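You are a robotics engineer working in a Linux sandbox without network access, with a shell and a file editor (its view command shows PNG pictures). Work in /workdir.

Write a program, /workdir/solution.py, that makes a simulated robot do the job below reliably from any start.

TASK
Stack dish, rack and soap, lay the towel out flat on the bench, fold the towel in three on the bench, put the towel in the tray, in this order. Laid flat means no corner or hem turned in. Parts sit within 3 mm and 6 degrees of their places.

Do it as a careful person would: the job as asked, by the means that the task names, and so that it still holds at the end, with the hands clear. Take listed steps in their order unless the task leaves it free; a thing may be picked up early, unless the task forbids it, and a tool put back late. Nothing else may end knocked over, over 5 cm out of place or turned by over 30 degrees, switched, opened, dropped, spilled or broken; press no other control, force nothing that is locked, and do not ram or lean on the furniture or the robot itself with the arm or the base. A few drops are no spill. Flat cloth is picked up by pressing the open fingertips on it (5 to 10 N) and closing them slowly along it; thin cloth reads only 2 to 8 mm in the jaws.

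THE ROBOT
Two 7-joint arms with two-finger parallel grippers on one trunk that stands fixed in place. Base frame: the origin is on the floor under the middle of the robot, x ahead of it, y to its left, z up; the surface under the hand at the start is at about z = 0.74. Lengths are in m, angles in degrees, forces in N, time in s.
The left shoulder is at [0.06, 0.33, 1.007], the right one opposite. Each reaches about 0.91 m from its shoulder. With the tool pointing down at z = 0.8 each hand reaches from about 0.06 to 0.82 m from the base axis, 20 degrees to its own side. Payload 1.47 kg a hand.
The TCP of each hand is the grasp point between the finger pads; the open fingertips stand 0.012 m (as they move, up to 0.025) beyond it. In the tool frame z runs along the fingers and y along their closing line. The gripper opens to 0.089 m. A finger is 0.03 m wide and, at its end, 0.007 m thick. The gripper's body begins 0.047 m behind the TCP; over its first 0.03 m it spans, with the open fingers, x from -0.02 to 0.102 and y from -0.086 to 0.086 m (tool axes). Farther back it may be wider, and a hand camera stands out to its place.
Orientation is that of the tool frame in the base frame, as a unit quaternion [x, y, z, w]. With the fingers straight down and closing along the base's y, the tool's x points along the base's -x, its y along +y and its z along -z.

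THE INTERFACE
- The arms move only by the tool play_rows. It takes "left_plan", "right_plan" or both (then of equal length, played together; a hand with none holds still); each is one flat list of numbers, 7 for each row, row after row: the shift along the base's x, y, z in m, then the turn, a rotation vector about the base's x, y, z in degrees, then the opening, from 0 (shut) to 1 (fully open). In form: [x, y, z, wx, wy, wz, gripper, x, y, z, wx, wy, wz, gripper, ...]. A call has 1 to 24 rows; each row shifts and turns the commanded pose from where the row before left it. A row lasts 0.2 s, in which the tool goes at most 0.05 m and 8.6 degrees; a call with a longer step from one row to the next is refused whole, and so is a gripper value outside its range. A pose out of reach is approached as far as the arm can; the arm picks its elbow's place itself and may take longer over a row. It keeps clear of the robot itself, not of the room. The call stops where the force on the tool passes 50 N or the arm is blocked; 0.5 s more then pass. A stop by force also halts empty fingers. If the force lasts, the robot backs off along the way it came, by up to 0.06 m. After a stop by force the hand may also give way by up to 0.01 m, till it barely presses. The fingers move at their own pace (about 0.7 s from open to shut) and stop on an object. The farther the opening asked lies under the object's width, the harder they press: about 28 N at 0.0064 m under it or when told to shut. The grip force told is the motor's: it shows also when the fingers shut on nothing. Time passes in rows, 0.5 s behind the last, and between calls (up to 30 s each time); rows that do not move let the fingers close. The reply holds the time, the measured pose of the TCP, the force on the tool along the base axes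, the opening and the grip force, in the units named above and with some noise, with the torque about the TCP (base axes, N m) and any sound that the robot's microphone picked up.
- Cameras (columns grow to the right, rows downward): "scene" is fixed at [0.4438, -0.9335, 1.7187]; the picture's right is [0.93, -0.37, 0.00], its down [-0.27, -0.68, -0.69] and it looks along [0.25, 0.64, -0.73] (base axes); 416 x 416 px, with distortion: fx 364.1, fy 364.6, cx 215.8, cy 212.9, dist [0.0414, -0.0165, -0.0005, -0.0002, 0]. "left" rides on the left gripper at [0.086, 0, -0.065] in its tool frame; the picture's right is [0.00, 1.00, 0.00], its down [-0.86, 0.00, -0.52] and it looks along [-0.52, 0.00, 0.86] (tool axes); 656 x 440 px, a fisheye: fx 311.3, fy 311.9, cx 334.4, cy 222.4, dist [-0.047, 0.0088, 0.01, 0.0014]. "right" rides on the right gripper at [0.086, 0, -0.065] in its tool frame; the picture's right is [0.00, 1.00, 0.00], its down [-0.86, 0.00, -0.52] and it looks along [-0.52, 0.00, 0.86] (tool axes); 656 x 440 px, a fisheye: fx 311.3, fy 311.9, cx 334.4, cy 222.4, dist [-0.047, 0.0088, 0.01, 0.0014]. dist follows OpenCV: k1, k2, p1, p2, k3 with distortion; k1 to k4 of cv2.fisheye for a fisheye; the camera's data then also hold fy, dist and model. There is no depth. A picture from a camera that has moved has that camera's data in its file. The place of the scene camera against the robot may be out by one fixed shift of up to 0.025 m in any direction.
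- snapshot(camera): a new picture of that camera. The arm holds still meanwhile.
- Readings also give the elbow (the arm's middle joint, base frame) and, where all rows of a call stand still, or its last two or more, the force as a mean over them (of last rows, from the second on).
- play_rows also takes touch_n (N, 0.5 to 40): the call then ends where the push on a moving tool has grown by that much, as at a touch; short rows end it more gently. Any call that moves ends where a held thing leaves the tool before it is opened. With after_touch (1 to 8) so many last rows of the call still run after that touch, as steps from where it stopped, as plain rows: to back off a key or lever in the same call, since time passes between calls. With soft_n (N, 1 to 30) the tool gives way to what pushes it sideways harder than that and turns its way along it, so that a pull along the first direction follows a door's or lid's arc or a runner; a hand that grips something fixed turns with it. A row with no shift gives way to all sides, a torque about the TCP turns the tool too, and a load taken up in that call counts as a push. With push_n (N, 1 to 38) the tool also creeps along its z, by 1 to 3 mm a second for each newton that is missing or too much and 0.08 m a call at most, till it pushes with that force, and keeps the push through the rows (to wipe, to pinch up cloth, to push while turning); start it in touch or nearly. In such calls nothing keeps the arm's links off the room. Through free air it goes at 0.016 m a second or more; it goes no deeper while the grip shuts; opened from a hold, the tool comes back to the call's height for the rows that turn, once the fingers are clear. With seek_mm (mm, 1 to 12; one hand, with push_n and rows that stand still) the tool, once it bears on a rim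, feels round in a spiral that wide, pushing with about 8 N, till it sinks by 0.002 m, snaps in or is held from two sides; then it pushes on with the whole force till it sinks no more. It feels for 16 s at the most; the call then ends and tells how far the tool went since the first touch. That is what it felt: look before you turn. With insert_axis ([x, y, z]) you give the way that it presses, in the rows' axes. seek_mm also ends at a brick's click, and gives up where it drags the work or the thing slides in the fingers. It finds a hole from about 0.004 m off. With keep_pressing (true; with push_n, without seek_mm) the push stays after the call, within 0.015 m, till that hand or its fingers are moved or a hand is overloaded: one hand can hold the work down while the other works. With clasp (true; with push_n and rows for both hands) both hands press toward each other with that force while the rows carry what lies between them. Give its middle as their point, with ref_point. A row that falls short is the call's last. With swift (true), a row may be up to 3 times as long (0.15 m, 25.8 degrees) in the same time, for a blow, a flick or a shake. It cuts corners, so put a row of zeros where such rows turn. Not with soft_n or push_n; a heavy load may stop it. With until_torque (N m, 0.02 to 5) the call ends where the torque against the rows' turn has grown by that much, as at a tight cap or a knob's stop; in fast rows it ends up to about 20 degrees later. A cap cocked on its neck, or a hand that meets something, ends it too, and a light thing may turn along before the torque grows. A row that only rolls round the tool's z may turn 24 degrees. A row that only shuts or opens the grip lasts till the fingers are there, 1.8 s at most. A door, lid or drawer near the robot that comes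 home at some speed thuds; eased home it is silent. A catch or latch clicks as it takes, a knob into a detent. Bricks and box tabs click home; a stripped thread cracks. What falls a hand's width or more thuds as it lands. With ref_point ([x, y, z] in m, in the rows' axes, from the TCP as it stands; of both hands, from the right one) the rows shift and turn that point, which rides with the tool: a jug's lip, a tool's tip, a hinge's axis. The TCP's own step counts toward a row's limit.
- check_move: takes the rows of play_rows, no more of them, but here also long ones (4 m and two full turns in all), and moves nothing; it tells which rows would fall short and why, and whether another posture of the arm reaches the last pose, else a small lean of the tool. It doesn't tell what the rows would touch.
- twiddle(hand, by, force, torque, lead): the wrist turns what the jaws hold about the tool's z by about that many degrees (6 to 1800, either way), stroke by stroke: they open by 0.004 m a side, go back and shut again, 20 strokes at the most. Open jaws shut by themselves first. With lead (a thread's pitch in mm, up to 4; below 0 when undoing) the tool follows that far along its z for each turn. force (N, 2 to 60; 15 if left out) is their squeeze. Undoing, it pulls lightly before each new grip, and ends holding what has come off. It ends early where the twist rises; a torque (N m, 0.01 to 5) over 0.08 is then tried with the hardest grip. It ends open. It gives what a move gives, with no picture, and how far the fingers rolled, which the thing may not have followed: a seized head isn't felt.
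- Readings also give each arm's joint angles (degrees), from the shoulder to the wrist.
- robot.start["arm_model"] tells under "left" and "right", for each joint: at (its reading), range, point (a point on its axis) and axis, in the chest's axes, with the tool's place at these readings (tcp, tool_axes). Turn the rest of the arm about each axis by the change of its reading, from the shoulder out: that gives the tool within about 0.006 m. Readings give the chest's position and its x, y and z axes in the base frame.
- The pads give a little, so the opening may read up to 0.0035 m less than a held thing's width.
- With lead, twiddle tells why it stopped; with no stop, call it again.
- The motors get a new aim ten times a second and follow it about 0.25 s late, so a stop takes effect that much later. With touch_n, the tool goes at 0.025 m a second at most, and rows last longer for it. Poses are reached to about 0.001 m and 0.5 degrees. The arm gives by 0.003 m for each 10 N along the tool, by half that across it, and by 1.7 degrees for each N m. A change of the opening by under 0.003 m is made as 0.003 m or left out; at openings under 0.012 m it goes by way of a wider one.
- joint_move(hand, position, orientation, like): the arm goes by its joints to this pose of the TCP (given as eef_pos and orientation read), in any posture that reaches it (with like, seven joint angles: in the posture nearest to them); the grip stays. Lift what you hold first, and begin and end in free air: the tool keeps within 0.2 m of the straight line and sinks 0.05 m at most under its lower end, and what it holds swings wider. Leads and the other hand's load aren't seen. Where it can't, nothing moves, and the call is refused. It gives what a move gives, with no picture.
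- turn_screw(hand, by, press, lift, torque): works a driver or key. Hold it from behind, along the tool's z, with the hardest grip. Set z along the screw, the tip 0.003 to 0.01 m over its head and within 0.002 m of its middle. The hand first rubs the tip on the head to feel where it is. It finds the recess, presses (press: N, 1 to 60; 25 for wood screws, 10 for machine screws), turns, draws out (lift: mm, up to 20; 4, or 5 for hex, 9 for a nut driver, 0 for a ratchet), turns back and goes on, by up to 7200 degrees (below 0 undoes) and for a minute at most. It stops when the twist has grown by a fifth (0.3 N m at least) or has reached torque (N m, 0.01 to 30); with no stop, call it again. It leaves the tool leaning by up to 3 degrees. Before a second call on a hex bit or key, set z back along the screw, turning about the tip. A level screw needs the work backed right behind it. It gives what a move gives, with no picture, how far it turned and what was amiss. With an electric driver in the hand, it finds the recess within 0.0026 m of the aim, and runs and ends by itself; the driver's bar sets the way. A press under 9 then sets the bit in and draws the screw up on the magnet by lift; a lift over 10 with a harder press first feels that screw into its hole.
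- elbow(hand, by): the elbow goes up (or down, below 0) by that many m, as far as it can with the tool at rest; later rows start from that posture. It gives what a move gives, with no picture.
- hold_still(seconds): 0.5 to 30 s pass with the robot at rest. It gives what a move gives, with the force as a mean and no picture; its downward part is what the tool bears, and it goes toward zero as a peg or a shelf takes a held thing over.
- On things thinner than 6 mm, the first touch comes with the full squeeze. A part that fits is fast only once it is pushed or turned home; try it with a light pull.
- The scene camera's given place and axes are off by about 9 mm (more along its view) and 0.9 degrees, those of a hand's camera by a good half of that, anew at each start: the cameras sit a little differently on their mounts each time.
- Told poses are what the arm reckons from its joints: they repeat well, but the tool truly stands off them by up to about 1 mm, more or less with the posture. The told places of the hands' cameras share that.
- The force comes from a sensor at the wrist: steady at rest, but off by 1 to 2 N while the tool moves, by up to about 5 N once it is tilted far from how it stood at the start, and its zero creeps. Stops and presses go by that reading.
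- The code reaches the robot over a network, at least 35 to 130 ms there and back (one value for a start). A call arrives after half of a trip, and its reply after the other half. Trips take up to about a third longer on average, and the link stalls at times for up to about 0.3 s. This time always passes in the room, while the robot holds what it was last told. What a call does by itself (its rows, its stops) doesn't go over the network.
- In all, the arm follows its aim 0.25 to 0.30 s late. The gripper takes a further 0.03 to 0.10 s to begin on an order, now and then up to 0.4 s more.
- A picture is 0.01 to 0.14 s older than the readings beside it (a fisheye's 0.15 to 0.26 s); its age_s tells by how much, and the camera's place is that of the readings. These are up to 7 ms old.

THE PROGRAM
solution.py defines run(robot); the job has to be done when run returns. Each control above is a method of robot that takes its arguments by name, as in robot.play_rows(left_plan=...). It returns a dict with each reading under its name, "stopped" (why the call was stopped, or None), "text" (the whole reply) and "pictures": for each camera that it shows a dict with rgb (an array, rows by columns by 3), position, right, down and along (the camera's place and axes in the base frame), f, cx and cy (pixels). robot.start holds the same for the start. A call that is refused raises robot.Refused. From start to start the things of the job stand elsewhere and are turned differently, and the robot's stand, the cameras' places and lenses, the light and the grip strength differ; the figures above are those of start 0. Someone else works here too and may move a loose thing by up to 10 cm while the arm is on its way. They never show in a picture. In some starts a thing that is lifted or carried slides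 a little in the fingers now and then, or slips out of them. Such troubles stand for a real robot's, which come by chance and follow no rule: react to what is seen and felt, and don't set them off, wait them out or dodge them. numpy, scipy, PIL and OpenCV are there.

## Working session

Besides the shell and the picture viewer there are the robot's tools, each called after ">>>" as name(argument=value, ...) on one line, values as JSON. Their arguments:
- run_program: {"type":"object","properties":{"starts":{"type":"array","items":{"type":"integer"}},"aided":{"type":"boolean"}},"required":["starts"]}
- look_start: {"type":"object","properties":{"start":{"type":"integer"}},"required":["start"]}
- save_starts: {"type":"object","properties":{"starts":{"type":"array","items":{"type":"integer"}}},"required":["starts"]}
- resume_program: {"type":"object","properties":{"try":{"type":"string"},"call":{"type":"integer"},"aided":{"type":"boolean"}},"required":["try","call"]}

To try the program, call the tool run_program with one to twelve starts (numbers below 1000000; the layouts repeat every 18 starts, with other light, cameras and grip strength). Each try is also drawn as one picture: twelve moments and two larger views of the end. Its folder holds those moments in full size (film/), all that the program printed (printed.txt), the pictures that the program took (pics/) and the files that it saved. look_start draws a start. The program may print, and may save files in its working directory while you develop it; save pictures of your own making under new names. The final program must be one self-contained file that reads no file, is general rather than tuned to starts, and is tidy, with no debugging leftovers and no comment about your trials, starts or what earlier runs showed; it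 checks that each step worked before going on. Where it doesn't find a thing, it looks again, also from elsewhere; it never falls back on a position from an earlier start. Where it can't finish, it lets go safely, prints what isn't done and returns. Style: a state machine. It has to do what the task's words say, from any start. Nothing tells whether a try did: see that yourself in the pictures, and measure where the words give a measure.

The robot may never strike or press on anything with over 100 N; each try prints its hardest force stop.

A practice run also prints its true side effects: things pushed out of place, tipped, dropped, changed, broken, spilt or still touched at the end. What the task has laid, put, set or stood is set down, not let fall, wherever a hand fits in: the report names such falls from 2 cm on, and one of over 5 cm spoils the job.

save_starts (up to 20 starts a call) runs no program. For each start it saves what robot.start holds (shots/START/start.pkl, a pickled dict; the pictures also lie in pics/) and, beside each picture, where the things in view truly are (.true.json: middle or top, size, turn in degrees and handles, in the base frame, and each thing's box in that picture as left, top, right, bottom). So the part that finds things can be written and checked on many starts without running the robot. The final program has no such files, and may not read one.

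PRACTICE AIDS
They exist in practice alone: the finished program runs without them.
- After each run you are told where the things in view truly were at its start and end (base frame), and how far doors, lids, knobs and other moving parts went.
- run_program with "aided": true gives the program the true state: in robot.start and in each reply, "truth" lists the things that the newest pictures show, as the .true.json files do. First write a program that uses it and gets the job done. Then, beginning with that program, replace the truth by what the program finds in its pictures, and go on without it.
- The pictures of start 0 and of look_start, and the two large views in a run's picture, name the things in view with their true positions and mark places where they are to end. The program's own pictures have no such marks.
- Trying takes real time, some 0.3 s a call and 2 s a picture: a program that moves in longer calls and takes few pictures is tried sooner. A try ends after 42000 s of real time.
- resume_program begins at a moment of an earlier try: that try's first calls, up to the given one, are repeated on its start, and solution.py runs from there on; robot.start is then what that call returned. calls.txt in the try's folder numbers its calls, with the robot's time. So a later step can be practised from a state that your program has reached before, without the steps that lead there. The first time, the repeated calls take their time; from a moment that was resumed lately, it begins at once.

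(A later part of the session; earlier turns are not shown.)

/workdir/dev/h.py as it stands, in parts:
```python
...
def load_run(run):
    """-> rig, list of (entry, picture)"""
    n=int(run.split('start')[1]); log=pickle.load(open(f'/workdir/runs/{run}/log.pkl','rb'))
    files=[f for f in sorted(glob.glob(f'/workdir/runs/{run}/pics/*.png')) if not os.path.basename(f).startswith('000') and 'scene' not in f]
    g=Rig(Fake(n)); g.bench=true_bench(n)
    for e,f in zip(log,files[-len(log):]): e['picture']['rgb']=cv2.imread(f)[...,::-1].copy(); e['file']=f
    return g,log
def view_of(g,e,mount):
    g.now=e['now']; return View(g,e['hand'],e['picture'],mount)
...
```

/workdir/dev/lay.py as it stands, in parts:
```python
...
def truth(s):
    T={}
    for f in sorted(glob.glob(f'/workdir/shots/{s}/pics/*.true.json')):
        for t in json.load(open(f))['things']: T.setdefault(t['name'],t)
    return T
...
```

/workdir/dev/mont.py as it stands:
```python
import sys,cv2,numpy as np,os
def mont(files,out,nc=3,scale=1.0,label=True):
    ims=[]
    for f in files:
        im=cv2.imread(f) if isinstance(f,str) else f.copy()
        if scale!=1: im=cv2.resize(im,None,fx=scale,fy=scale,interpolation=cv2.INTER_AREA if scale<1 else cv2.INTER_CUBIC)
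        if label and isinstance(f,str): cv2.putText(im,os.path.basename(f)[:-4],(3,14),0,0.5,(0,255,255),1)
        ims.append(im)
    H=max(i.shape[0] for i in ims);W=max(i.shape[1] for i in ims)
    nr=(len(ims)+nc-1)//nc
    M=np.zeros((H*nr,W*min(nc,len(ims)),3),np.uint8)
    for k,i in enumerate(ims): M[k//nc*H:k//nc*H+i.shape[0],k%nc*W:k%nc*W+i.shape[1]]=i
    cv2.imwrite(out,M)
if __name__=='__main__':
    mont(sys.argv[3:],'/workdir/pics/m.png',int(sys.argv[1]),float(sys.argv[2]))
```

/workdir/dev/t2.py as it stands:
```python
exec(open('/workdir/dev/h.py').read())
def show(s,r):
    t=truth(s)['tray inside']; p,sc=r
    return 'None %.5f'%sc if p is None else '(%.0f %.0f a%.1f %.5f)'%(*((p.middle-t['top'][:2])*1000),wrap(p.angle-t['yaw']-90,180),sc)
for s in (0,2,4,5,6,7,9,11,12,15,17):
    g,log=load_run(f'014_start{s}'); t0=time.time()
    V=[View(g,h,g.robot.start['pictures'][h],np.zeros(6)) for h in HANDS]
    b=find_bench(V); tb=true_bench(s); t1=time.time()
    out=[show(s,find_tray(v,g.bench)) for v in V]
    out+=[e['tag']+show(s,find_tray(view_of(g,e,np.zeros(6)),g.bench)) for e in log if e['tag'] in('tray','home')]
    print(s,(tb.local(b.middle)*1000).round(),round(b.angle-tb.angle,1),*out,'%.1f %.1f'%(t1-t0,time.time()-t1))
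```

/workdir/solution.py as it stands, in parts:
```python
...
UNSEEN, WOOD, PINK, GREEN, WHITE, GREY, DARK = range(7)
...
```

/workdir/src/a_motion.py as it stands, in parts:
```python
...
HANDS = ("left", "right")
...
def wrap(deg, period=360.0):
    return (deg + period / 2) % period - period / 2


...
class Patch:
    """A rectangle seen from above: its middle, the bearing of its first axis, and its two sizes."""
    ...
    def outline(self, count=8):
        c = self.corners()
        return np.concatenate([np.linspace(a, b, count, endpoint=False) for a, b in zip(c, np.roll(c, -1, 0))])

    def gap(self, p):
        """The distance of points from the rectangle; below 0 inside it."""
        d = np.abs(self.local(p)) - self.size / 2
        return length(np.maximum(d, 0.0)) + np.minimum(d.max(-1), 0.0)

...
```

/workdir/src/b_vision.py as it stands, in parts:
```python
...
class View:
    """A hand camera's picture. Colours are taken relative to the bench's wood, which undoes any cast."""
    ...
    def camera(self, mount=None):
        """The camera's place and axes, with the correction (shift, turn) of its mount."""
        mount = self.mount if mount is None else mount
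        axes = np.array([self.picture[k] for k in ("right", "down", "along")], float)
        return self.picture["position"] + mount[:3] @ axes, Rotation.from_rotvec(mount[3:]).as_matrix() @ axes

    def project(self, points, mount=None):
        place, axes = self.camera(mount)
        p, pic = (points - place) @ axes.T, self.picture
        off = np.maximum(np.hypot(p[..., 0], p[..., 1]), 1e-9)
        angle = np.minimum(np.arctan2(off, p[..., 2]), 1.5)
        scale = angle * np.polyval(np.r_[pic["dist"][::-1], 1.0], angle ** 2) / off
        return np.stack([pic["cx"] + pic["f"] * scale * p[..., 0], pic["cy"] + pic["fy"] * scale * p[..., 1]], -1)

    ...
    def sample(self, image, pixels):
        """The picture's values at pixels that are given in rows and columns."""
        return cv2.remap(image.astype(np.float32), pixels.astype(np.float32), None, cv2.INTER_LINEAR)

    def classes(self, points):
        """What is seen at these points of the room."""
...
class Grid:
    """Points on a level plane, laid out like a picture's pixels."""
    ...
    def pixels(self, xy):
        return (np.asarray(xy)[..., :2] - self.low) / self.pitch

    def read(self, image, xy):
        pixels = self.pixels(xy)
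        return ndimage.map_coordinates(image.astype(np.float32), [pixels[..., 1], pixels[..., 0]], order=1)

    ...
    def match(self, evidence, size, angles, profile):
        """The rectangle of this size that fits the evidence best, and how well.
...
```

View /workdir/start0/pics/000_scene.png

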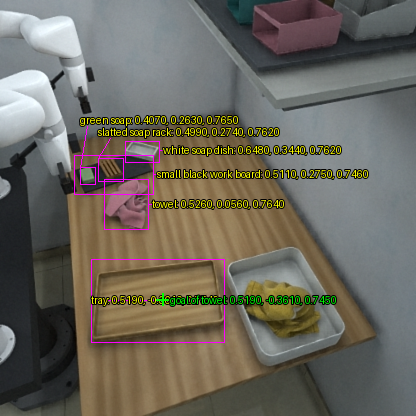

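```bash
cd /workdir && for f in dev/base.py dev/e1.py dev/e2.py dev/e3.py dev/e4.py dev/e5.py dev/t1.py dev/lay.py; do echo "== $f"; cat $f; done; cat shots/0/pics/000_right.true.json | head -c 3500
```

```text
== dev/base.py
import time, pickle
import numpy as np, cv2
from scipy.spatial.transform import Rotation as Rot

def down(yaw=0.0, pitch=0.0):
    """tool down, camera on the far side; pitch>0 swings the fingers toward the camera's side"""
    R0 = np.diag([1.0, -1.0, -1.0])
    return Rot.from_euler('z', yaw, degrees=True).as_matrix() @ Rot.from_euler('y', -pitch, degrees=True).as_matrix() @ R0

ST0={'arm_model': {'left': {'at': [-40.12, -15.2, 33.94, 121.06, 8.85, 71.78, 170.12], 'range': [[-175.0, 175.0], [-116.0, 118.0], [-175.0, 175.0], [-3.0, 181.0], [-175.0, 175.0], [-95.0, 178.0], [-175.0, 175.0]], 'point': [[0.06, 0.33, 0.0], [0.06, 0.33, 0.0], [0.0013, 0.2805, 0.2828], [0.0523, 0.2852, 0.2942], [0.3985, 0.3335, 0.2602], [0.3985, 0.3335, 0.2602], [0.4734, 0.3466, 0.1633]], 'axis': [[0.0, 0.0, -1.0], [-0.6443, 0.7647, 0.0], [0.2005, 0.1689, -0.965], [-0.1226, 0.9816, 0.1463], [-0.9361, -0.1633, 0.3116], [-0.1719, 0.9851, 0.0001], [-0.001, -0.0002, 1.0]], 'slides': [False, False, False, False, False, False, False], 'tcp': [0.4736, 0.3466, 0.0135], 'tool_axes': [[-1.0, -0.0003, -0.001], [-0.0003, 1.0, 0.0002], [0.001, 0.0002, -1.0]]}, 'right': {'at': [53.6, -19.42, -15.8, 118.78, -5.28, 80.0, -140.41], 'range': [[-175.0, 175.0], [-116.0, 118.0], [-175.0, 175.0], [-3.0, 181.0], [-175.0, 175.0], [-95.0, 178.0], [-175.0, 175.0]], 'point': [[0.06, -0.33, 0.0], [0.06, -0.33, 0.0], [0.0022, -0.4084, 0.2763], [0.042, -0.3785, 0.2931], [0.3168, -0.1606, 0.3096], [0.3168, -0.1606, 0.3096], [0.3754, -0.1122, 0.2126]], 'axis': [[0.0, 0.0, 1.0], [-0.8049, 0.5934, 0.0],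 [-0.1972, -0.2676, 0.9431], [-0.6222, 0.7776, 0.0905], [0.759, 0.6275, -0.1738], [-0.6372, 0.7707, -0.0001], [-0.0001, -0.0002, -1.0]], 'slides': [False, False, False, False, False, False, False], 'tcp': [0.3754, -0.1122, 0.0628], 'tool_axes': [[-1.0, 0.0002, 0.0001], [0.0002, 1.0, -0.0002], [-0.0001, -0.0002, -1.0]]}}, 'chest position': [-0.0001, -0.0001, 1.0071], 'chest axes': [[1.0, -0.0004, 0.0], [0.0004, 1.0, 0.0], [0.0, 0.0, 1.0]]}
class Bot:
    def __init__(s, robot):
        s.r = robot; s.last = robot.start; s.log = []
        s.grip = {h: min(1.0, robot.start[h+'_opening']/0.0888) if robot.start[h+'_finger_force'] < 5 else 0.0 for h in ('left','right')}
    def pos(s,h): return np.array(s.last[h+'_eef_pos'],float)
    def rot(s,h): return Rot.from_quat(s.last[h+'_orientation']).as_matrix()
    def play(s, **kw):
        t=time.time()
        s.last = s.r.play_rows(**kw)
        if s.last['stopped']: print('STOP', s.last['stopped'])
        return s.last
    def move(s, goals, step=0.04, turn=7.5, **kw):
        """goals: hand -> (pos, R, grip)"""
        d={}; n=1
        for h,(p,R,g) in goals.items():
            dp = np.zeros(3) if p is None else np.array(p)-s.pos(h)
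            w = np.zeros(3) if R is None else Rot.from_matrix(R@s.rot(h).T).as_rotvec(degrees=True)
            if g is not None: s.grip[h]=g
            d[h]=(dp,w); n=max(n,int(np.ceil(np.linalg.norm(dp)/step)),int(np.ceil(np.linalg.norm(w)/turn)))
        left=n
        while left>0:
            k=min(24,left); left-=k
            a={h+'_plan':[float(v) for v in np.tile(np.r_[dp/n,w/n,s.grip[h]],k)] for h,(dp,w) in d.items()}
            s.play(**a,**kw)
            if s.last['stopped']: break
        return s.last
    def q(s,h): return np.array(s.last[h+'_joint angles'],float)
    def kin(s,h):
        st=s.r.start if 'arm_model' in s.r.start else ST0
        return Kin(st['arm_model'][h],st['chest position'],st['chest axes'])
    def jm(s,h,p,R):
        K=s.kin(h); ref=np.array([0,0,0,90,0,90,0.])
        q,e=K.ik(np.array(p,float),R,np.array([20,10,10,110,0,60,20.]),ref)
        print('jm',h,q.round(0),round(e,4))
        s.last=s.r.joint_move(hand=h,position=[float(v) for v in p],orientation=[float(v) for v in Rot.from_matrix(R).as_quat()],like=[float(v) for v in q])
        print('   ->',s.last[h+'_joint angles'],s.last['clock'],s.last['stopped'])
    def tell(s,h):
        l=s.last
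        print(l['clock'],h,l[h+'_eef_pos'],'F',l[h+'_contact_force'],'open',l[h+'_opening'],l[h+'_finger_force'],'q',l[h+'_joint angles'],[x for x in l['text'].split('\n') if 'reach' in x or 'sound' in x])
    def towel(s,r):
        for t in r.get('truth',[]):
            if t['name']=='towel': print('   towel',t['own_corners'],t['lies_open'],t['top_z']); return t
    def truth(s,cam='scene'):
        return s.towel(s.snap(cam))
    def pinch(s,h,xy,yaw,op=0.5,n=3,force=7,pitch=0):
        R=down(yaw,pitch)
        s.move({h:([xy[0],xy[1],0.785],R,op)})
        s.move({h:([xy[0],xy[1],0.745],R,op)},touch_n=2); s.tell(h)
        plan=[]
        for o in np.linspace(op,0,n+1)[1:]: plan+=[0,0,0,0,0,0,float(o)]
        s.play(**{h+'_plan':plan},push_n=force); s.grip[h]=0; s.tell(h)
    def top(s,h,c,height=0.4,yaw=0):
        R=down(yaw,31)
        s.move({h:(np.array([c[0],c[1],0.74+height])-R@np.array([0.086,0,-0.065]),R,None)})
        return s.snap(h)
    def snap(s,cam):
        r=s.r.snapshot(camera=cam); 
        s.log.append({k:v for k,v in r.items()})
        return r
    def save(s,name='log.pkl'):
        pickle.dump(s.log,open(name,'wb'))

class Kin:
    def __init__(s, m, chest, axes):
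        A=np.array(axes,float).T
        s.at=np.array(m['at']); s.lim=np.array(m['range'])
        s.P=np.array(m['point'])@A.T+chest; s.W=np.array(m['axis'])@A.T
        s.W/=np.linalg.norm(s.W,axis=1)[:,None]
        s.tcp=A@np.array(m['tcp'])+chest; s.R=A@np.array(m['tool_axes']).T
    def fk(s,q):
        Rs=Rot.from_rotvec(s.W*np.radians(q-s.at)[:,None]).as_matrix()
        R=np.eye(3); t=np.zeros(3); P=[];W=[]
        for i in range(7):
            P.append(R@s.P[i]+t); W.append(R@s.W[i])
            t=t+R@(s.P[i]-Rs[i]@s.P[i]); R=R@Rs[i]
        return R@s.tcp+t, R@s.R, np.array(P), np.array(W)
    def ik(s,p,R,q0,ref=None,iters=40):
        q=np.array(q0,float)
        for it in range(iters):
            x,X,P,W=s.fk(q)
            e=np.r_[p-x,0.3*Rot.from_matrix(R@X.T).as_rotvec()]
            J=np.vstack([np.cross(W,x-P).T,0.3*W.T])
            Ji=J.T@np.linalg.inv(J@J.T+1e-4*np.eye(6))
            dq=Ji@e
            if ref is not None and it<iters-8:
                d=np.radians(ref-q); d[6]=0
                dq=dq+0.5*(np.eye(7)-Ji@J)@d
            dq*=min(1,0.3/max(1e-9,np.abs(dq).max()))
            q+=np.degrees(dq)
        return q,np.linalg.norm(e)
== dev/e1.py
def run(robot):
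    g=Rig(robot)
    k=np.array([0.584,-0.069]); d=np.array([-1.0,0.0])
    for inset,op,yaw in ((0.035,0.85,0),(0.045,1.0,0),(0.025,0.8,90)):
        P=Pose(at(k+inset*d,0.82),yaw)
        g.follow({'left':P},grips={'left':op})
        xpinch(g,{'left':P},op,z=0.768)
        robot.snapshot(camera='left')
        g.follow({'left':P.moved_to(at(P.p,0.80))}); tell(g,'left')
        t=tw(robot.snapshot(camera='left'))
        if g.opening('left')>0.002: break
        k=np.array(t['own_corners'][1][:2])
    g.follow({'left':[Pose([0.50,0.03,1.0],30),Pose([0.33,0.07,1.20],45)],'right':[Pose([0.45,-0.14,1.0],-30),Pose([0.33,-0.13,1.20],-45)]},gentle=True); tell(g,*HANDS)
    for i in range(5):
        g.follow({h:g.pose(h).shifted(dy=SIDE[h]*0.008) for h in HANDS}); tell(g,*HANDS)
        if abs(g.force('left')[1]-g.force('right')[1])>2.5: break
    tw(robot.snapshot(camera='scene'))
    y={h:g.pose(h).p[1] for h in HANDS}
    g.follow({h:[Pose([0.35,y[h],1.12],45*SIDE[h]),Pose([0.68,y[h],0.82],45*SIDE[h],(10,0)),Pose([0.725,y[h],0.772],45*SIDE[h],(10,0))] for h in HANDS},step=0.03,gentle=True); tell(g,*HANDS)
    g.set_grip({h:0.5 for h in HANDS})
    g.follow({h:g.pose(h).shifted(dz=0.08) for h in HANDS},grips={h:1 for h in HANDS})
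    g.follow({'right':Pose([0.45,-0.3,1.05]),'left':above(g,'left',[0.54,0],0.42)})
    tw(robot.snapshot(camera='left'))
    g.wait(0.5); tell(g,*HANDS)
== dev/e2.py
def fold(g,robot,spec,travel,op,zend):
    ypinch(g,spec,op)
    for h in HANDS: robot.snapshot(camera=h)
    r=np.linalg.norm(travel)/2; u=unit(travel)
    paths={}
    for h in HANDS:
        p=g.pose(h); c=p.p[:2]
        paths[h]=[Pose(at(c+u*r*s,0.768+zz),p.yaw,p.lean*(1-s/2)) for s,zz in ((0.1,0.025),(0.55,0.07),(1.0,0.085))]
    g.follow(paths,step=0.025); tell(g,*HANDS); tw(robot.snapshot(camera='left'))
    for h in HANDS:
        c=paths[h][-1].p[:2]-u*r
        paths[h]=[Pose(at(c+u*r*s,0.768+zz),paths[h][-1].yaw) for s,zz in ((1.5,0.07),(1.9,0.03),(2.0,zend))]
    g.follow(paths,step=0.025); tell(g,*HANDS); tw(robot.snapshot(camera='left'))
    g.set_grip({h:0.35 for h in HANDS})
    g.follow({h:g.pose(h).shifted(dz=0.06) for h in HANDS},step=0.02)
    g.follow({'right':Pose([0.5,-0.3,0.95]),'left':above(g,'left',[0.58,-0.02],0.33)},grips={h:1 for h in HANDS})
    return corners(robot)
def run(robot):
    g=Rig(robot)
    C=np.array([[0.759, -0.165, 0.744], [0.753, 0.114, 0.763], [0.385, 0.135, 0.743], [0.37, -0.163, 0.744]])[:,:2]
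    v=unit(C[2]-C[3]); u=-across(v); yaw=bearing(u)
    op=0.05
    spec={'left':(C[2]+0.02*u-0.045*v,yaw,-v*op/2),'right':(C[3]+0.02*u+0.045*v,yaw,v*op/2)}
    C=fold(g,robot,spec,u*0.215,op,0.010)[:,:2]
    spec={'left':(C[1]-0.045*u-0.02*v,yaw+90,-u*op/2),'right':(C[0]-0.045*u+0.02*v,yaw-90,-u*op/2)}
    C=fold(g,robot,spec,-u*0.19,op,0.018)
    g.wait(0.5); tell(g,*HANDS)
== dev/e3.py
def fold(g,robot,spec,travel,op,zend,peak=0.085):
    H=list(spec)
    ypinch(g,spec,op)
    r=np.linalg.norm(travel)/2; u=unit(travel)
    paths={}
    for h in H:
        p=g.pose(h); c=p.p[:2]
        paths[h]=[Pose(at(c+u*r*s,0.768+zz),p.yaw) for s,zz in ((0.1,0.025),(0.55,peak*.82),(1.0,peak),(1.5,peak*.82),(1.9,zend+0.02),(2.0,zend))]
    g.follow(paths,step=0.025); tell(g,*H); tw(robot.snapshot(camera=H[0]))
    g.set_grip({h:0.35 for h in H})
    g.follow({h:g.pose(h).shifted(dz=0.06) for h in H},step=0.02)
    g.follow({'right':Pose([0.5,-0.3,0.95]),'left':above(g,'left',[0.58,-0.02],0.33)},grips={h:1 for h in HANDS})
    return corners(robot)
def run(robot):
    g=Rig(robot)
    C=np.array([[0.759, -0.165, 0.744], [0.753, 0.114, 0.763], [0.385, 0.135, 0.743], [0.37, -0.163, 0.744]])[:,:2]
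    v=unit(C[2]-C[3]); u=-across(v); yaw=bearing(u)
    op=0.05
    spec={'left':((C[2]+C[3])/2+0.045*u,yaw-90,u*op/2)}
    C=fold(g,robot,spec,u*0.185,op,0.008)[:,:2]
    spec={'left':(C[1]-0.045*u-0.02*v,yaw+90,-u*op/2),'right':(C[0]-0.045*u+0.02*v,yaw-90,-u*op/2)}
    C=fold(g,robot,spec,-u*0.18,op,0.018)
    g.wait(0.5); tell(g,*HANDS)
== dev/e4.py
def fold(g,robot,spec,travel,op,zend,peak=0.085):
    H=list(spec)
    ypinch(g,spec,op)
    r=np.linalg.norm(travel)/2; u=unit(travel)
    paths={}
    for h in H:
        p=g.pose(h); c=p.p[:2]
        paths[h]=[Pose(at(c+u*r*s,0.768+zz),p.yaw) for s,zz in ((0.1,0.025),(0.55,peak*.82),(1.0,peak),(1.5,peak*.82),(1.9,zend+0.02),(2.0,zend))]
    g.follow(paths,step=0.025); tell(g,*H); tw(robot.snapshot(camera=H[0]))
    g.set_grip({h:0.35 for h in H})
    g.follow({h:g.pose(h).shifted(dz=0.06) for h in H},step=0.02)
    g.follow({'right':Pose([0.5,-0.3,0.95]),'left':above(g,'left',[0.58,-0.02],0.33)},grips={h:1 for h in HANDS})
    return corners(robot)
def run(robot):
    g=Rig(robot)
    C=np.array([[0.759, -0.165, 0.744], [0.753, 0.114, 0.763], [0.385, 0.135, 0.743], [0.37, -0.163, 0.744]])[:,:2]
    v=unit(C[2]-C[3]); u=-across(v); yaw=bearing(u)
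    op=0.05
    spec={'left':(C[2]+0.045*u-0.025*v,yaw+90,u*op/2),'right':(C[3]+0.045*u+0.025*v,yaw-90,u*op/2)}
    C=fold(g,robot,spec,u*0.185,op,0.008)[:,:2]
    spec={'left':(C[1]-0.045*u-0.025*v,yaw+90,-u*op/2),'right':(C[0]-0.045*u+0.025*v,yaw-90,-u*op/2)}
    C=fold(g,robot,spec,-u*0.17,op,0.016)
    g.wait(0.5); tell(g,*HANDS)

    print(C)
    mid=(C[0]+C[1])/2+0.06*np.r_[u,0]
    end=C[0][:2]+0.06*u
    # end pinch, closing along v, rolled so that the outer finger is lower
    op=0.07
    P=Pose(at(end+0.024*v,0.80),yaw,v*12)
    g.follow({'left':Pose([0.5,0.25,1.0]),'right':[P.shifted(dz=0.05),P.moved_to(at(P.p,0.772))]},grips={'right':op/FULL_OPENING})
    o=op/FULL_OPENING; n=8
    g.play({'right':[np.r_[np.zeros(6),o]]*3+[np.r_[v*0.015/n,np.zeros(4),x] for x in np.linspace(o,0,n+1)[1:]]+[np.zeros(7)]},push_n=8); tell(g,'right')
    robot.snapshot(camera='right')
    p=g.pose('right')
    g.follow({'right':Pose(at(p.p[:2]+0.02*v,0.86),yaw)},step=0.025); tell(g,'right'); robot.snapshot(camera='right')
    g.follow({'right':Pose(at(p.p[:2]+0.1*v,1.07),yaw),'left':Pose([0.5,0.22,0.98],-80,heading(-80)*45)},step=0.025); tell(g,'right'); tw(robot.snapshot(camera='left'))
    # lay in the tray: tip at far end, drag toward the robot
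    t=np.array([0.519,-0.361]); a=heading(-14)
    g.follow({'right':[Pose(at(t+0.17*a,1.07),-14-90),Pose(at(t+0.14*a,1.01),-14-90),Pose(at(t-0.08*a,0.82),-14-90),Pose(at(t-0.115*a,0.78),-14-90)]},step=0.025,gentle=True); tell(g,'right')
    tw(robot.snapshot(camera='scene'))
    g.set_grip({'right':0.6})
    g.follow({'right':[g.pose('right').shifted(dz=0.08),above(g,'right',t,0.33)]},grips={'right':1})
    tw(robot.snapshot(camera='right'))
== dev/e5.py
def run(robot):
    g=Rig(robot)
    C=np.array([[0.513, -0.152, 0.766], [0.509, 0.132, 0.751], [0.614, 0.126, 0.761], [0.601, -0.168, 0.769]])
    v=np.array([0.03,1.0]); u=-across(v); yaw=bearing(u)
    end=np.array([0.572,-0.168])
    # end pinch, closing along v, rolled so that the outer finger is lower
    op=0.07
    P=Pose(at(end+0.024*v,0.80),yaw,v*12)
    g.follow({'left':Pose([0.5,0.25,1.0]),'right':[P.shifted(dz=0.05),P.moved_to(at(P.p,0.772))]},grips={'right':op/FULL_OPENING})
    o=op/FULL_OPENING; n=8
    g.play({'right':[np.r_[np.zeros(6),o]]*3+[np.r_[v*0.015/n,np.zeros(4),x] for x in np.linspace(o,0,n+1)[1:]]+[np.zeros(7)]},push_n=8); tell(g,'right')
    robot.snapshot(camera='right')
    p=g.pose('right')
    g.follow({'right':Pose(at(p.p[:2]+0.02*v,0.86),yaw)},step=0.025); tell(g,'right'); robot.snapshot(camera='right')
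    g.follow({'right':Pose(at(p.p[:2]+0.1*v,1.07),yaw),'left':Pose([0.5,0.22,0.98],-80,heading(-80)*45)},step=0.025); tell(g,'right'); tw(robot.snapshot(camera='left'))
    # lay in the tray: tip at far end, drag toward the robot
    t=np.array([0.519,-0.361]); a=heading(-14)
    g.follow({'right':[Pose(at(t+0.17*a,1.07),-14-90),Pose(at(t+0.14*a,1.01),-14-90),Pose(at(t-0.08*a,0.82),-14-90),Pose(at(t-0.115*a,0.78),-14-90)]},step=0.025,gentle=True); tell(g,'right')
    tw(robot.snapshot(camera='scene'))
    g.set_grip({'right':0.6})
    g.follow({'right':[g.pose('right').shifted(dz=0.08),above(g,'right',t,0.33)]},grips={'right':1})
    tw(robot.snapshot(camera='right'))
== dev/t1.py
exec(open('/workdir/dev/h.py').read())
ims=[]
for s in range(18):
    g=Rig(Fake(s)); g.bench=true_bench(s); t=truth(s)['towel']; best=None
    for h in HANDS:
        v=View(g,h,g.now['pictures'][h],np.zeros(6)); G=Grid(t['centre'],0.16,0.755,0.0012)
        px=v.project(G.points); im=v.sample(v.rgb,px); sc=(v.classes(G.points)==PINK).sum()-30*0-2e4*length(v.camera()[0][:2]-t['centre'][:2])
        if best is None or sc>best[0]: best=(sc,im)
    im=np.ascontiguousarray(best[1][...,::-1].astype(np.uint8))
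    for k,c in enumerate(t['own_corners']):
        cv2.circle(im,tuple(G.pixels(c).astype(int)),4,(255,255,0) if c[2]<0.75 else (0,255,0),1)
    im=np.ascontiguousarray(im.transpose(1,0,2)[::-1,::-1]); cv2.putText(im,str(s),(3,14),0,0.5,(0,255,255),1); ims.append(im)
mont(ims,'pics/m.png',6)
== dev/lay.py
import json,glob,pickle,numpy as np
def truth(s):
    T={}
    for f in sorted(glob.glob(f'/workdir/shots/{s}/pics/*.true.json')):
        for t in json.load(open(f))['things']: T.setdefault(t['name'],t)
    return T
if __name__=='__main__':
  for s in range(18):
    T=truth(s); b=T['bench']; th=(b['yaw']+90+90)%180-90
    c,sn=np.cos(np.radians(th)),np.sin(np.radians(th)); R=np.array([[c,-sn],[sn,c]])
    o=np.array(b['top'][:2])-R@[0.4,0]
    def B(p): return R.T@(np.array(p[:2])-o)
    def f(n):
        t=T.get(n)
        if not t: return n[:4]+' -'
        p=B(t['centre']); return '(%.2f %.2f %4d t%d)'%(p[0],p[1],(t.get('yaw',0)-th+90)%180-90,t.get('tilt',0))
    r=B([0,0])
    print('%2d th%3d rob(%.2f %.2f) brd%s dish%s rack%s soap%s tray%s tow%s'%(s,th,r[0],r[1],f('small black work board')[:-4],f('white soap dish'),f('slatted soap rack'),f('green soap'),f('tray')[:-4],f('towel')[:10]), [n for n in T if n not in('bench','small black work board','white soap dish','slatted soap rack','green soap','tray','towel','tray inside')])
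{"time_s": 0.0, "things": [{"name": "white soap dish", "centre": [0.648, 0.344, 0.762], "size": [0.12, 0.084, 0.02], "yaw": 146.0, "tilt": 10, "foot_top_z": [0.74, 0.785], "box": [522, 250, 584, 307]}, {"name": "slatted soap rack", "centre": [0.499, 0.274, 0.762], "size": [0.104, 0.068, 0.018], "yaw": -81.0, "tilt": 0, "foot_top_z": [0.753, 0.771], "box": [528, 191, 582, 237]}, {"name": "green soap", "centre": [0.407, 0.263, 0.765], "size": [0.076, 0.046, 0.024], "yaw": -87.0, "tilt": 0, "foot_top_z": [0.753, 0.777], "box": [546, 147, 590, 184]}, {"name": "towel", "centre": [0.526, 0.056, 0.764], "corners": [[0.435, 0.028, 0.776], [0.536, -0.074, 0.75], [0.617, 0.137, 0.743], [0.579, 0.161, 0.772]], "top_z": 0.798, "own_corners": [[0.499, -0.046, 0.743], [0.585, 0.03, 0.743], [0.617, 0.137, 0.743], [0.449, 0.002, 0.772]], "lies_open": 0.21, "box": [358, 167, 497, 275]}, {"name": "bench", "top": [0.699, -0.065, 0.74], "size": [1.2, 0.8], "yaw": -94.0}, {"name": "tray inside", "top": [0.519, -0.361, 0.745], "size": [0.2, 0.35], "yaw": -104.0}, {"name": "small black work board", "centre": [0.511, 0.275, 0.746], "size": [0.15, 0.28, 0.013], "yaw": -83.0, "tilt": 0, "foot_top_z": [0.74, 0.753], "box": [499, 126, 598, 285]}, {"name": "tray", "centre": [0.519, -0.361, 0.754], "size": [0.215, 0.365, 0.028], "yaw": -104.0, "tilt": 0, "foot_top_z": [0.74, 0.768], "box": [109, 80, 257, 320]}]}
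```

```bash
cd /workdir && time python3 dev/t2.py; python3 dev/lay.py
```

```text
0 [3. 1.] 0.4 None 0.00040 (-1 -3 a0.0 0.00087) home(-2 2 a0.0 0.00080) tray(1 1 a0.0 0.00132) 0.5 2.9
2 [-4.  4.] -1.2 (-211 540 a87.0 0.00056) (-5 3 a1.5 0.00076) home(-68 -92 a-88.5 0.00055) tray(0 -6 a0.5 0.00107) 0.6 2.7
4 [-2.  8.] 1.4 None 0.00034 (6 4 a1.0 0.00086) home(-3 -7 a1.0 0.00088) tray(-5 4 a1.0 0.00137) 0.5 2.7
5 [-9. -5.] 1.0 None 0.00032 (-6 -4 a0.5 0.00099) home(10 2 a0.0 0.00092) tray(4 -6 a0.0 0.00086) 0.5 2.9
6 [ 4. -5.] -0.8 (55 274 a89.5 0.00042) (1 0 a-0.5 0.00094) home(0 7 a0.0 0.00094) tray(5 -1 a-0.5 0.00112) 0.6 2.7
7 [-9.  2.] 1.8 None 0.00036 (-11 1 a0.5 0.00094) home(4 -5 a0.0 0.00080) tray(-2 -7 a-0.5 0.00109) 0.5 2.8
9 [-2. -5.] -0.4 (-133 550 a-74.0 0.00044) (4 -4 a0.5 0.00079) home(-3 0 a0.0 0.00074) tray(2 3 a0.0 0.00125) 0.6 2.9
11 [ -2. -14.] -0.6 (-28 284 a-85.5 0.00046) (-18 7 a-1.0 0.00061) home(-1 -3 a-1.0 0.00069) tray(0 -2 a-1.0 0.00093) 0.5 2.6
12 [-4. 16.] 0.0 None 0.00036 (-4 6 a0.0 0.00069) home(-4 -3 a-1.0 0.00093) tray(-4 3 a-1.0 0.00123) 0.5 3.0
15 [-1. -2.] 0.0 None 0.00033 (-4 -11 a1.5 0.00081) home(3 0 a2.0 0.00077) tray(68 -92 a-89.5 0.00056) 0.5 2.6
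17 [-5.  4.] 0.0 (2 40 a0.5 0.00040) (-24 3 a0.5 0.00085) home(4 2 a0.5 0.00067) tray(2 -6 a0.5 0.00136) 0.5 2.6
 0 th -4 rob(-0.30 0.02) brd(0.19 0.33  -79 dish(0.32 0.40  -30 t10) rack(0.18 0.32  -77 t0) soap(0.09 0.31  -83 t0) tray(0.24 -0.31   80 tow(0.22 0.11 []
 1 th  3 rob(-0.24 0.01) brd(0.16 0.36   86 dish(0.25 0.36   86 t0) rack(0.15 0.36   88 t0) soap(0.05 0.31    4 t0) tray(0.23 -0.33   82 tow(0.23 0.03 []
 2 th 12 rob(-0.35 0.06) brd(0.18 0.35  -90 dish(0.32 0.43  -14 t18) rack(0.31 0.28  -89 t8) soap(0.12 0.29  -20 t0) tray(0.22 -0.31  -88 tow(0.24 0.08 []
 3 th 31 rob(-0.42 -0.03) brd(0.19 0.39   81 dish(0.31 0.42   47 t0) rack(0.18 0.39   83 t0) soap(0.08 0.39   78 t0) traytr tow(0.26 0.01 []
 4 th -2 rob(-0.27 0.10) brd(0.17 0.34  -82 dish(0.28 0.42    8 t0) rack(0.28 0.29   88 t8) soap(0.06 0.32  -86 t0) traytr tow(0.18 0.08 []
 5 th -1 rob(-0.22 0.07) brd(0.19 0.36   84 dish(0.31 0.44   54 t9) rack(0.17 0.31   80 t8) soap(0.09 0.37   80 t0) tray(0.21 -0.34  -86 tow(0.16 -0.0 []
 6 th -1 rob(-0.25 0.13) brd(0.16 0.35   88 dish(0.28 0.28  -21 t0) rack(0.16 0.42  -78 t8) soap(0.06 0.42  -52 t0) tray(0.21 -0.29   86 tow(0.26 0.01 []
 7 th -3 rob(-0.26 0.08) brd(0.18 0.35  -80 dish(0.30 0.43   45 t0) rack(0.08 0.41   66 t8) soap(0.09 0.30   -9 t0) tray(0.24 -0.30  -86 tow(0.25 0.01 []
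 8 th -2 rob(-0.20 0.09) brd(0.19 0.36  -77 dish(0.28 0.38  -77 t0) rack(0.18 0.36  -75 t0) soap(0.09 0.34  -81 t0) tray(0.23 -0.32  -81 tow(0.20 0.08 []
 9 th  4 rob(-0.28 0.11) brd(0.18 0.36  -90 dish(0.30 0.40  -87 t0) rack(0.18 0.40   83 t8) soap(0.13 0.30  -27 t0) tray(0.22 -0.29   73 tow(0.26 0.07 []
10 th  3 rob(-0.29 0.09) brd(0.18 0.38   82 dish(0.30 0.41   51 t0) rack(0.17 0.38   84 t0) soap(0.08 0.40   78 t0) traytr tow(0.20 0.12 []
11 th  3 rob(-0.29 0.10) brd(0.20 0.38   83 dish(0.32 0.40  -87 t0) rack(0.19 0.38   85 t0) soap(0.10 0.45  -30 t0) tray(0.23 -0.29   83 tow(0.23 -0.0 []
12 th -6 rob(-0.25 0.05) brd(0.17 0.37   87 dish(0.32 0.39   78 t13) rack(0.16 0.42  -72 t0) soap(0.07 0.38   83 t0) tray(0.24 -0.26   83 tow(0.19 0.08 []
13 th  6 rob(-0.32 0.07) brd(0.18 0.36  -90 dish(0.31 0.41   89 t0) rack(0.17 0.28  -88 t8) soap(0.09 0.38   36 t0) traytr tow(0.24 0.05 []
14 th  3 rob(-0.31 0.08) brd(0.17 0.34  -88 dish(0.27 0.27   81 t0) rack(0.16 0.34  -86 t0) soap(0.07 0.27  -28 t0) tray(0.22 -0.31  -83 tow(0.26 0.03 []
15 th -9 rob(-0.28 0.09) brd(0.21 0.37   82 dish(0.31 0.28   45 t0) rack(0.18 0.33   86 t8) soap(0.08 0.34   76 t0) traytr tow(0.18 0.09 []
16 th -1 rob(-0.27 0.02) brd(0.18 0.33  -73 dish(0.28 0.42  -32 t0) rack(0.18 0.32  -80 t0) soap(0.08 0.33  -43 t0) tray(0.21 -0.28   82 tow(0.19 0.04 []
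17 th  9 rob(-0.28 0.08) brd(0.22 0.37   89 dish(0.33 0.43   65 t0) rack(0.20 0.43   89 t8) soap(0.11 0.28   67 t14) tray(0.21 -0.33   82 tow(0.18 -0.0 []
real	0m38.393s
user	0m35.696s
sys	0m0.396s
```

```bash
cd /workdir && cat > dev/t3.py <<'EOF'
exec(open('/workdir/dev/h.py').read())
def ft(view,bench):
    grid = Grid(view.camera()[0], 0.6, TRAY_TOP, 0.003)
    wood = (view.classes(grid.points) == WOOD) & (bench.gap(grid.points) < 0.03)
    bright = view.sample(view.colour[..., 2], view.project(grid.points)) * wood
    around = cv2.GaussianBlur(bright, (0, 0), 4) / (cv2.GaussianBlur(wood.astype(np.float32), (0, 0), 4) + 1e-3)
    evidence = np.clip(bright - around, -0.15, 0.15) * wood
    out=[]
    for turn in (0,90):
        tray, score = grid.match(evidence, TRAY_SIZE, bench.angle + turn+ np.arange(-45.0, 45.0, 2.5),{-0.028: 0, -0.023: 0.3, -0.013: -1, -0.004: 1, 0.003: 0})
        rim,shade=(grid.read(evidence,Patch(tray.middle,tray.angle,tray.size-i).outline(20)) for i in (TRAY_WALL,0.026))
        out.append((tray,score,np.sort((rim-shade).reshape(4,-1).mean(1))))
    return out
def show(s,r):
    t=truth(s)['tray inside']
    return ' | '.join('(%4.0f %4.0f a%5.1f %.5f) %s'%(*((p.middle-t['top'][:2])*1000),wrap(p.angle-t['yaw']-90,180),sc,w) for p,sc,w in r)
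for s in (0,2,4,5,6,7,9,11,12,15,17):
    g,log=load_run(f'014_start{s}'); t0=time.time()
    V=[View(g,h,g.robot.start['pictures'][h],np.zeros(6)) for h in HANDS]
    print(s,'R   ',show(s,ft(V[1],g.bench)))
    for e in log:
        if e['tag'] in('tray','home'): print(s,e['tag'],show(s,ft(view_of(g,e,np.zeros(6)),g.bench)))
EOF
python3 dev/t3.py
```

```text
0 R    (  -1   -3 a  0.0 0.00087) [0.063 0.121 0.123 0.252] | ( -82   93 a-89.5 0.00050) [0.005 0.017 0.106 0.236]
0 home (  -2    2 a  0.0 0.00080) [0.    0.137 0.227 0.249] | ( -56   92 a-90.0 0.00046) [0.007 0.023 0.122 0.287]
0 tray (   1    1 a  0.0 0.00132) [0.241 0.256 0.258 0.288] | (  58  -89 a-89.5 0.00064) [0.004 0.024 0.165 0.292]
2 R    (  -5    3 a  1.5 0.00076) [0.104 0.111 0.133 0.202] | (-116   51 a-90.0 0.00060) [0.004 0.033 0.141 0.214]
2 home ( -17   -2 a  1.0 0.00052) [0.    0.024 0.113 0.231] | ( -68  -92 a-88.5 0.00055) [-0.001  0.     0.15   0.208]
2 tray (   0   -6 a  0.5 0.00107) [0.117 0.226 0.235 0.274] | (  90  -57 a 89.5 0.00063) [0.007 0.023 0.154 0.282]
4 R    (   6    4 a  1.0 0.00086) [0.051 0.099 0.203 0.248] | ( -84   61 a-89.0 0.00046) [-0.007  0.007  0.126  0.254]
4 home (  -3   -7 a  1.0 0.00088) [0.    0.106 0.244 0.257] | ( -90   53 a-89.5 0.00057) [-0.013  0.006  0.148  0.285]
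4 tray (  -5    4 a  1.0 0.00137) [0.245 0.255 0.266 0.293] | (  52   91 a-89.5 0.00061) [0.009 0.009 0.174 0.277]
5 R    (  -6   -4 a  0.5 0.00099) [0.041 0.118 0.244 0.283] | (  63   74 a-89.0 0.00054) [-0.026  0.006  0.157  0.253]
5 home (  10    2 a  0.0 0.00092) [0.    0.13  0.202 0.263] | ( -71   71 a-89.5 0.00050) [-0.019 -0.007  0.113  0.293]
5 tray (   4   -6 a  0.0 0.00086) [0.055 0.097 0.212 0.246] | (  85  -75 a-89.5 0.00063) [-0.001  0.017  0.169  0.294]
6 R    (   1    0 a -0.5 0.00094) [0.116 0.164 0.212 0.264] | (  64  276 a 89.5 0.00063) [0.    0.086 0.097 0.296]
6 home (   0    7 a  0.0 0.00094) [0.    0.118 0.242 0.284] | ( -72   88 a-89.0 0.00065) [-0.003  0.045  0.164  0.28 ]
6 tray (   5   -1 a -0.5 0.00112) [0.145 0.222 0.244 0.263] | (  74  -82 a-89.5 0.00065) [-0.005  0.05   0.166  0.27 ]
7 R    ( -11    1 a  0.5 0.00094) [0.096 0.109 0.206 0.259] | ( -86   76 a-90.0 0.00052) [-0.003  0.022  0.157  0.268]
7 home (   4   -5 a  0.0 0.00080) [0.    0.041 0.234 0.259] | ( -74   67 a-88.5 0.00056) [0.009 0.011 0.129 0.268]
7 tray (  -2   -7 a -0.5 0.00109) [0.119 0.14  0.244 0.273] | (  73   68 a-90.0 0.00061) [0.008 0.012 0.16  0.297]
9 R    (   4   -4 a  0.5 0.00079) [0.07  0.099 0.099 0.257] | ( -77   92 a-88.5 0.00048) [-0.028  0.019  0.107  0.221]
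9 home (  -3    0 a  0.0 0.00074) [0.    0.07  0.226 0.266] | ( -60   90 a-90.0 0.00052) [-0.021  0.014  0.146  0.285]
9 tray (   2    3 a  0.0 0.00125) [0.143 0.219 0.275 0.283] | (  59  -87 a-89.5 0.00058) [-0.006  0.     0.162  0.292]
11 R    ( -18    7 a -1.0 0.00061) [0.007 0.112 0.155 0.19 ] | ( -30  289 a-88.0 0.00055) [-0.001  0.073  0.078  0.216]
11 home (  -1   -3 a -1.0 0.00069) [0.    0.096 0.186 0.261] | ( -70   81 a 89.0 0.00057) [0.004 0.047 0.153 0.283]
11 tray (   0   -2 a -1.0 0.00093) [0.087 0.148 0.198 0.216] | (  63  -83 a 89.0 0.00056) [-0.002  0.047  0.163  0.225]
12 R    (  -4    6 a  0.0 0.00069) [0.    0.121 0.158 0.206] | (  89   63 a 88.5 0.00052) [-0.037  0.     0.165  0.239]
12 home (  -4   -3 a -1.0 0.00093) [0.012 0.13  0.236 0.269] | ( -58   84 a 88.5 0.00059) [0.004 0.01  0.136 0.281]
12 tray (  -4    3 a -1.0 0.00123) [0.153 0.25  0.265 0.283] | (  53  -87 a-90.0 0.00061) [-0.002  0.02   0.174  0.256]
15 R    (  -4  -11 a  1.5 0.00081) [0.068 0.099 0.107 0.229] | (  92   43 a 89.5 0.00057) [-0.002  0.006  0.15   0.245]
15 home (   3    0 a  2.0 0.00077) [0.007 0.1   0.136 0.245] | ( -57   84 a-89.0 0.00057) [-0.004  0.005  0.153  0.287]
15 tray (  77  196 a  1.0 0.00049) [0.001 0.031 0.086 0.234] | (  68  -92 a-89.5 0.00056) [0.    0.009 0.15  0.278]
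17 R    ( -24    3 a  0.5 0.00085) [-0.     0.157  0.213  0.228] | ( -66  414 a-84.0 0.00055) [-0.01   0.082  0.117  0.147]
17 home (   4    2 a  0.5 0.00067) [0.    0.118 0.163 0.27 ] | ( -71   74 a-90.0 0.00048) [-0.005  0.002  0.164  0.275]
17 tray (   2   -6 a  0.5 0.00136) [0.243 0.267 0.271 0.273] | (  74   72 a-90.0 0.00056) [-0.001  0.006  0.177  0.283]
```

```bash
cd /workdir && cat > dev/t4.py <<'EOF'
exec(open('/workdir/dev/h.py').read())
ims=[]
for s,tag in((15,'tray'),(2,'home'),(5,'tray')):
    g,log=load_run(f'014_start{s}')
    e=[e for e in log if e['tag']==tag][0]
    ims.append(e['file'])
mont(ims,'pics/m.png',3,0.8)
EOF
python3 dev/t4.py
```

```text
(no output)
```

View /workdir/pics/m.png

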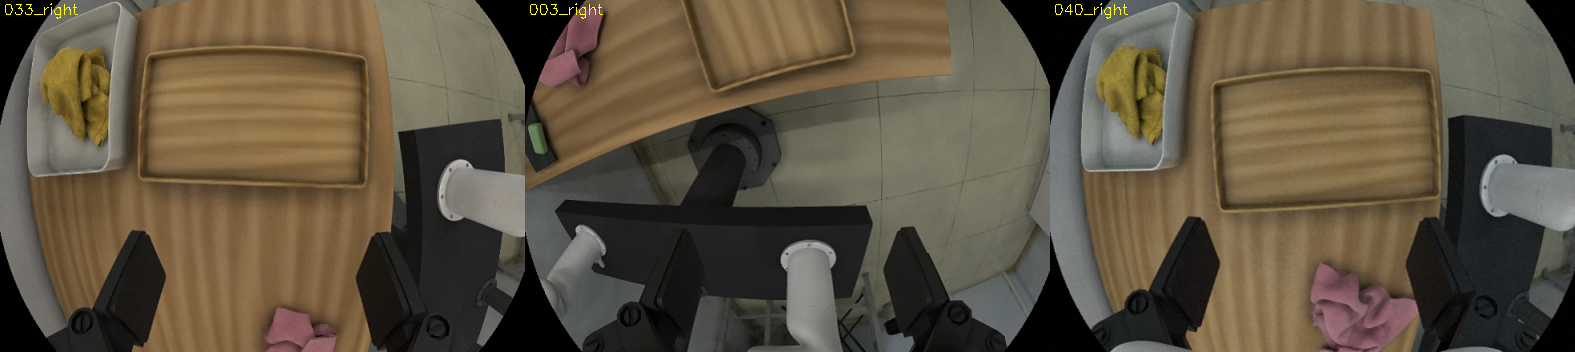

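```bash
cd /workdir && cat > dev/t4.py <<'EOF'
exec(open('/workdir/dev/h.py').read())
ims=[]
for s in (15,5,2,0):
    g,log=load_run(f'014_start{s}')
    e=[e for e in log if e['tag']=='tray'][0]
    v=view_of(g,e,np.zeros(6)); t=truth(s)['tray inside']; T=Patch(t['top'],t['yaw']+90,TRAY_SIZE)
    G=Grid(T.middle,0.25,TRAY_TOP,0.0015); px=v.project(G.points)
    im=np.ascontiguousarray(v.sample(v.rgb,px)[...,::-1].astype(np.uint8)); b=v.sample(v.colour[...,2],px); cl=v.classes(G.points)
    im[cl!=WOOD]//=2
    for p in T.outline(10): cv2.circle(im,tuple(G.pixels(p).astype(int)),1,(0,0,255),-1)
    ims.append(im)
    for k in range(4):
        print(s,k,' '.join('%4.0f'%(100*G.read(b,Patch(T.middle,T.angle,T.size+2*d).outline(20)[20*k+3:20*k+18]).mean()) for d in np.arange(-0.036,0.025,0.003)))
mont(ims,'pics/m.png',4,1.2)
EOF
python3 dev/t4.py
```

```text
15 0    1    0   -1   -3   -3   -5   -8  -11  -19  -35  -47  -46  -30   -0    7  -11  -16  -12   -9   -5   -3
15 1   14   13   12    9    6    3   -2   -7  -13  -25  -38  -47  -44  -35  -22   -5  -13  -41  -52  -56  -59
15 2    7    4    1   -2   -7  -12  -16  -24  -38  -41  -12    0  -25  -39  -37  -33  -29  -25  -22  -18  -14
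15 3    6    3   -1   -8  -14  -21  -36  -50  -48  -36  -11   -8  -23  -21  -15  -10   -7   -6   -5   -3   -3
5 0   -2   -4   -5   -6   -8   -8   -8  -10  -12  -15  -26  -40  -41  -13    7  -12  -27  -24  -19  -15  -12
5 1   11   10    8    5    0   -5  -12  -29  -51  -60  -54  -37   -6    2  -11  -12   -9   -6   -2    1    3
5 2   -2   -6  -11  -16  -19  -29  -46  -50  -25    3  -12  -27  -26  -22  -18  -16  -12   -9   -6   -4   -2
5 3   -1   -3   -7  -11  -16  -20  -27  -40  -44  -36  -21   -2  -11  -27  -23  -14   -7  -18  -57  -92 -103
2 0    6    6    6    5    5    5    4    2   -2  -16  -32  -28    3    9  -18  -25  -20  -15  -12   -9   -7
2 1   12   10    5   -1   -8  -29  -52  -60  -54  -44  -20   -1   -5   -8   -6   -6   -7   -9  -13  -17  -22
2 2    8    4   -0   -5   -9  -16  -37  -56  -51  -13    9   -8  -13  -11   -8   -5   -3   -1    0    1    2
2 3   10    8    5    2   -3   -7  -10  -19  -34  -36  -28   -6    2  -20  -26  -22  -16  -11   -7   -4   -9
0 0    0   -1   -1   -1   -1   -2   -5  -17  -32  -23    4   -2  -27  -31  -26  -22  -17  -14  -11   -8   -6
0 1   12    9    6    2   -4  -16  -33  -47  -49  -40  -20   -3  -11  -24  -28  -29  -31  -33  -38  -42  -44
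0 2   11    8    4    0   -4   -9  -14  -25  -43  -51  -32    1    4  -11  -13  -10   -7   -4   -3   -1    1
0 3    6    3   -1   -5   -9  -13  -25  -40  -43  -32  -12  -12  -25  -26  -22  -18  -14  -12  -10  -10  -10
```

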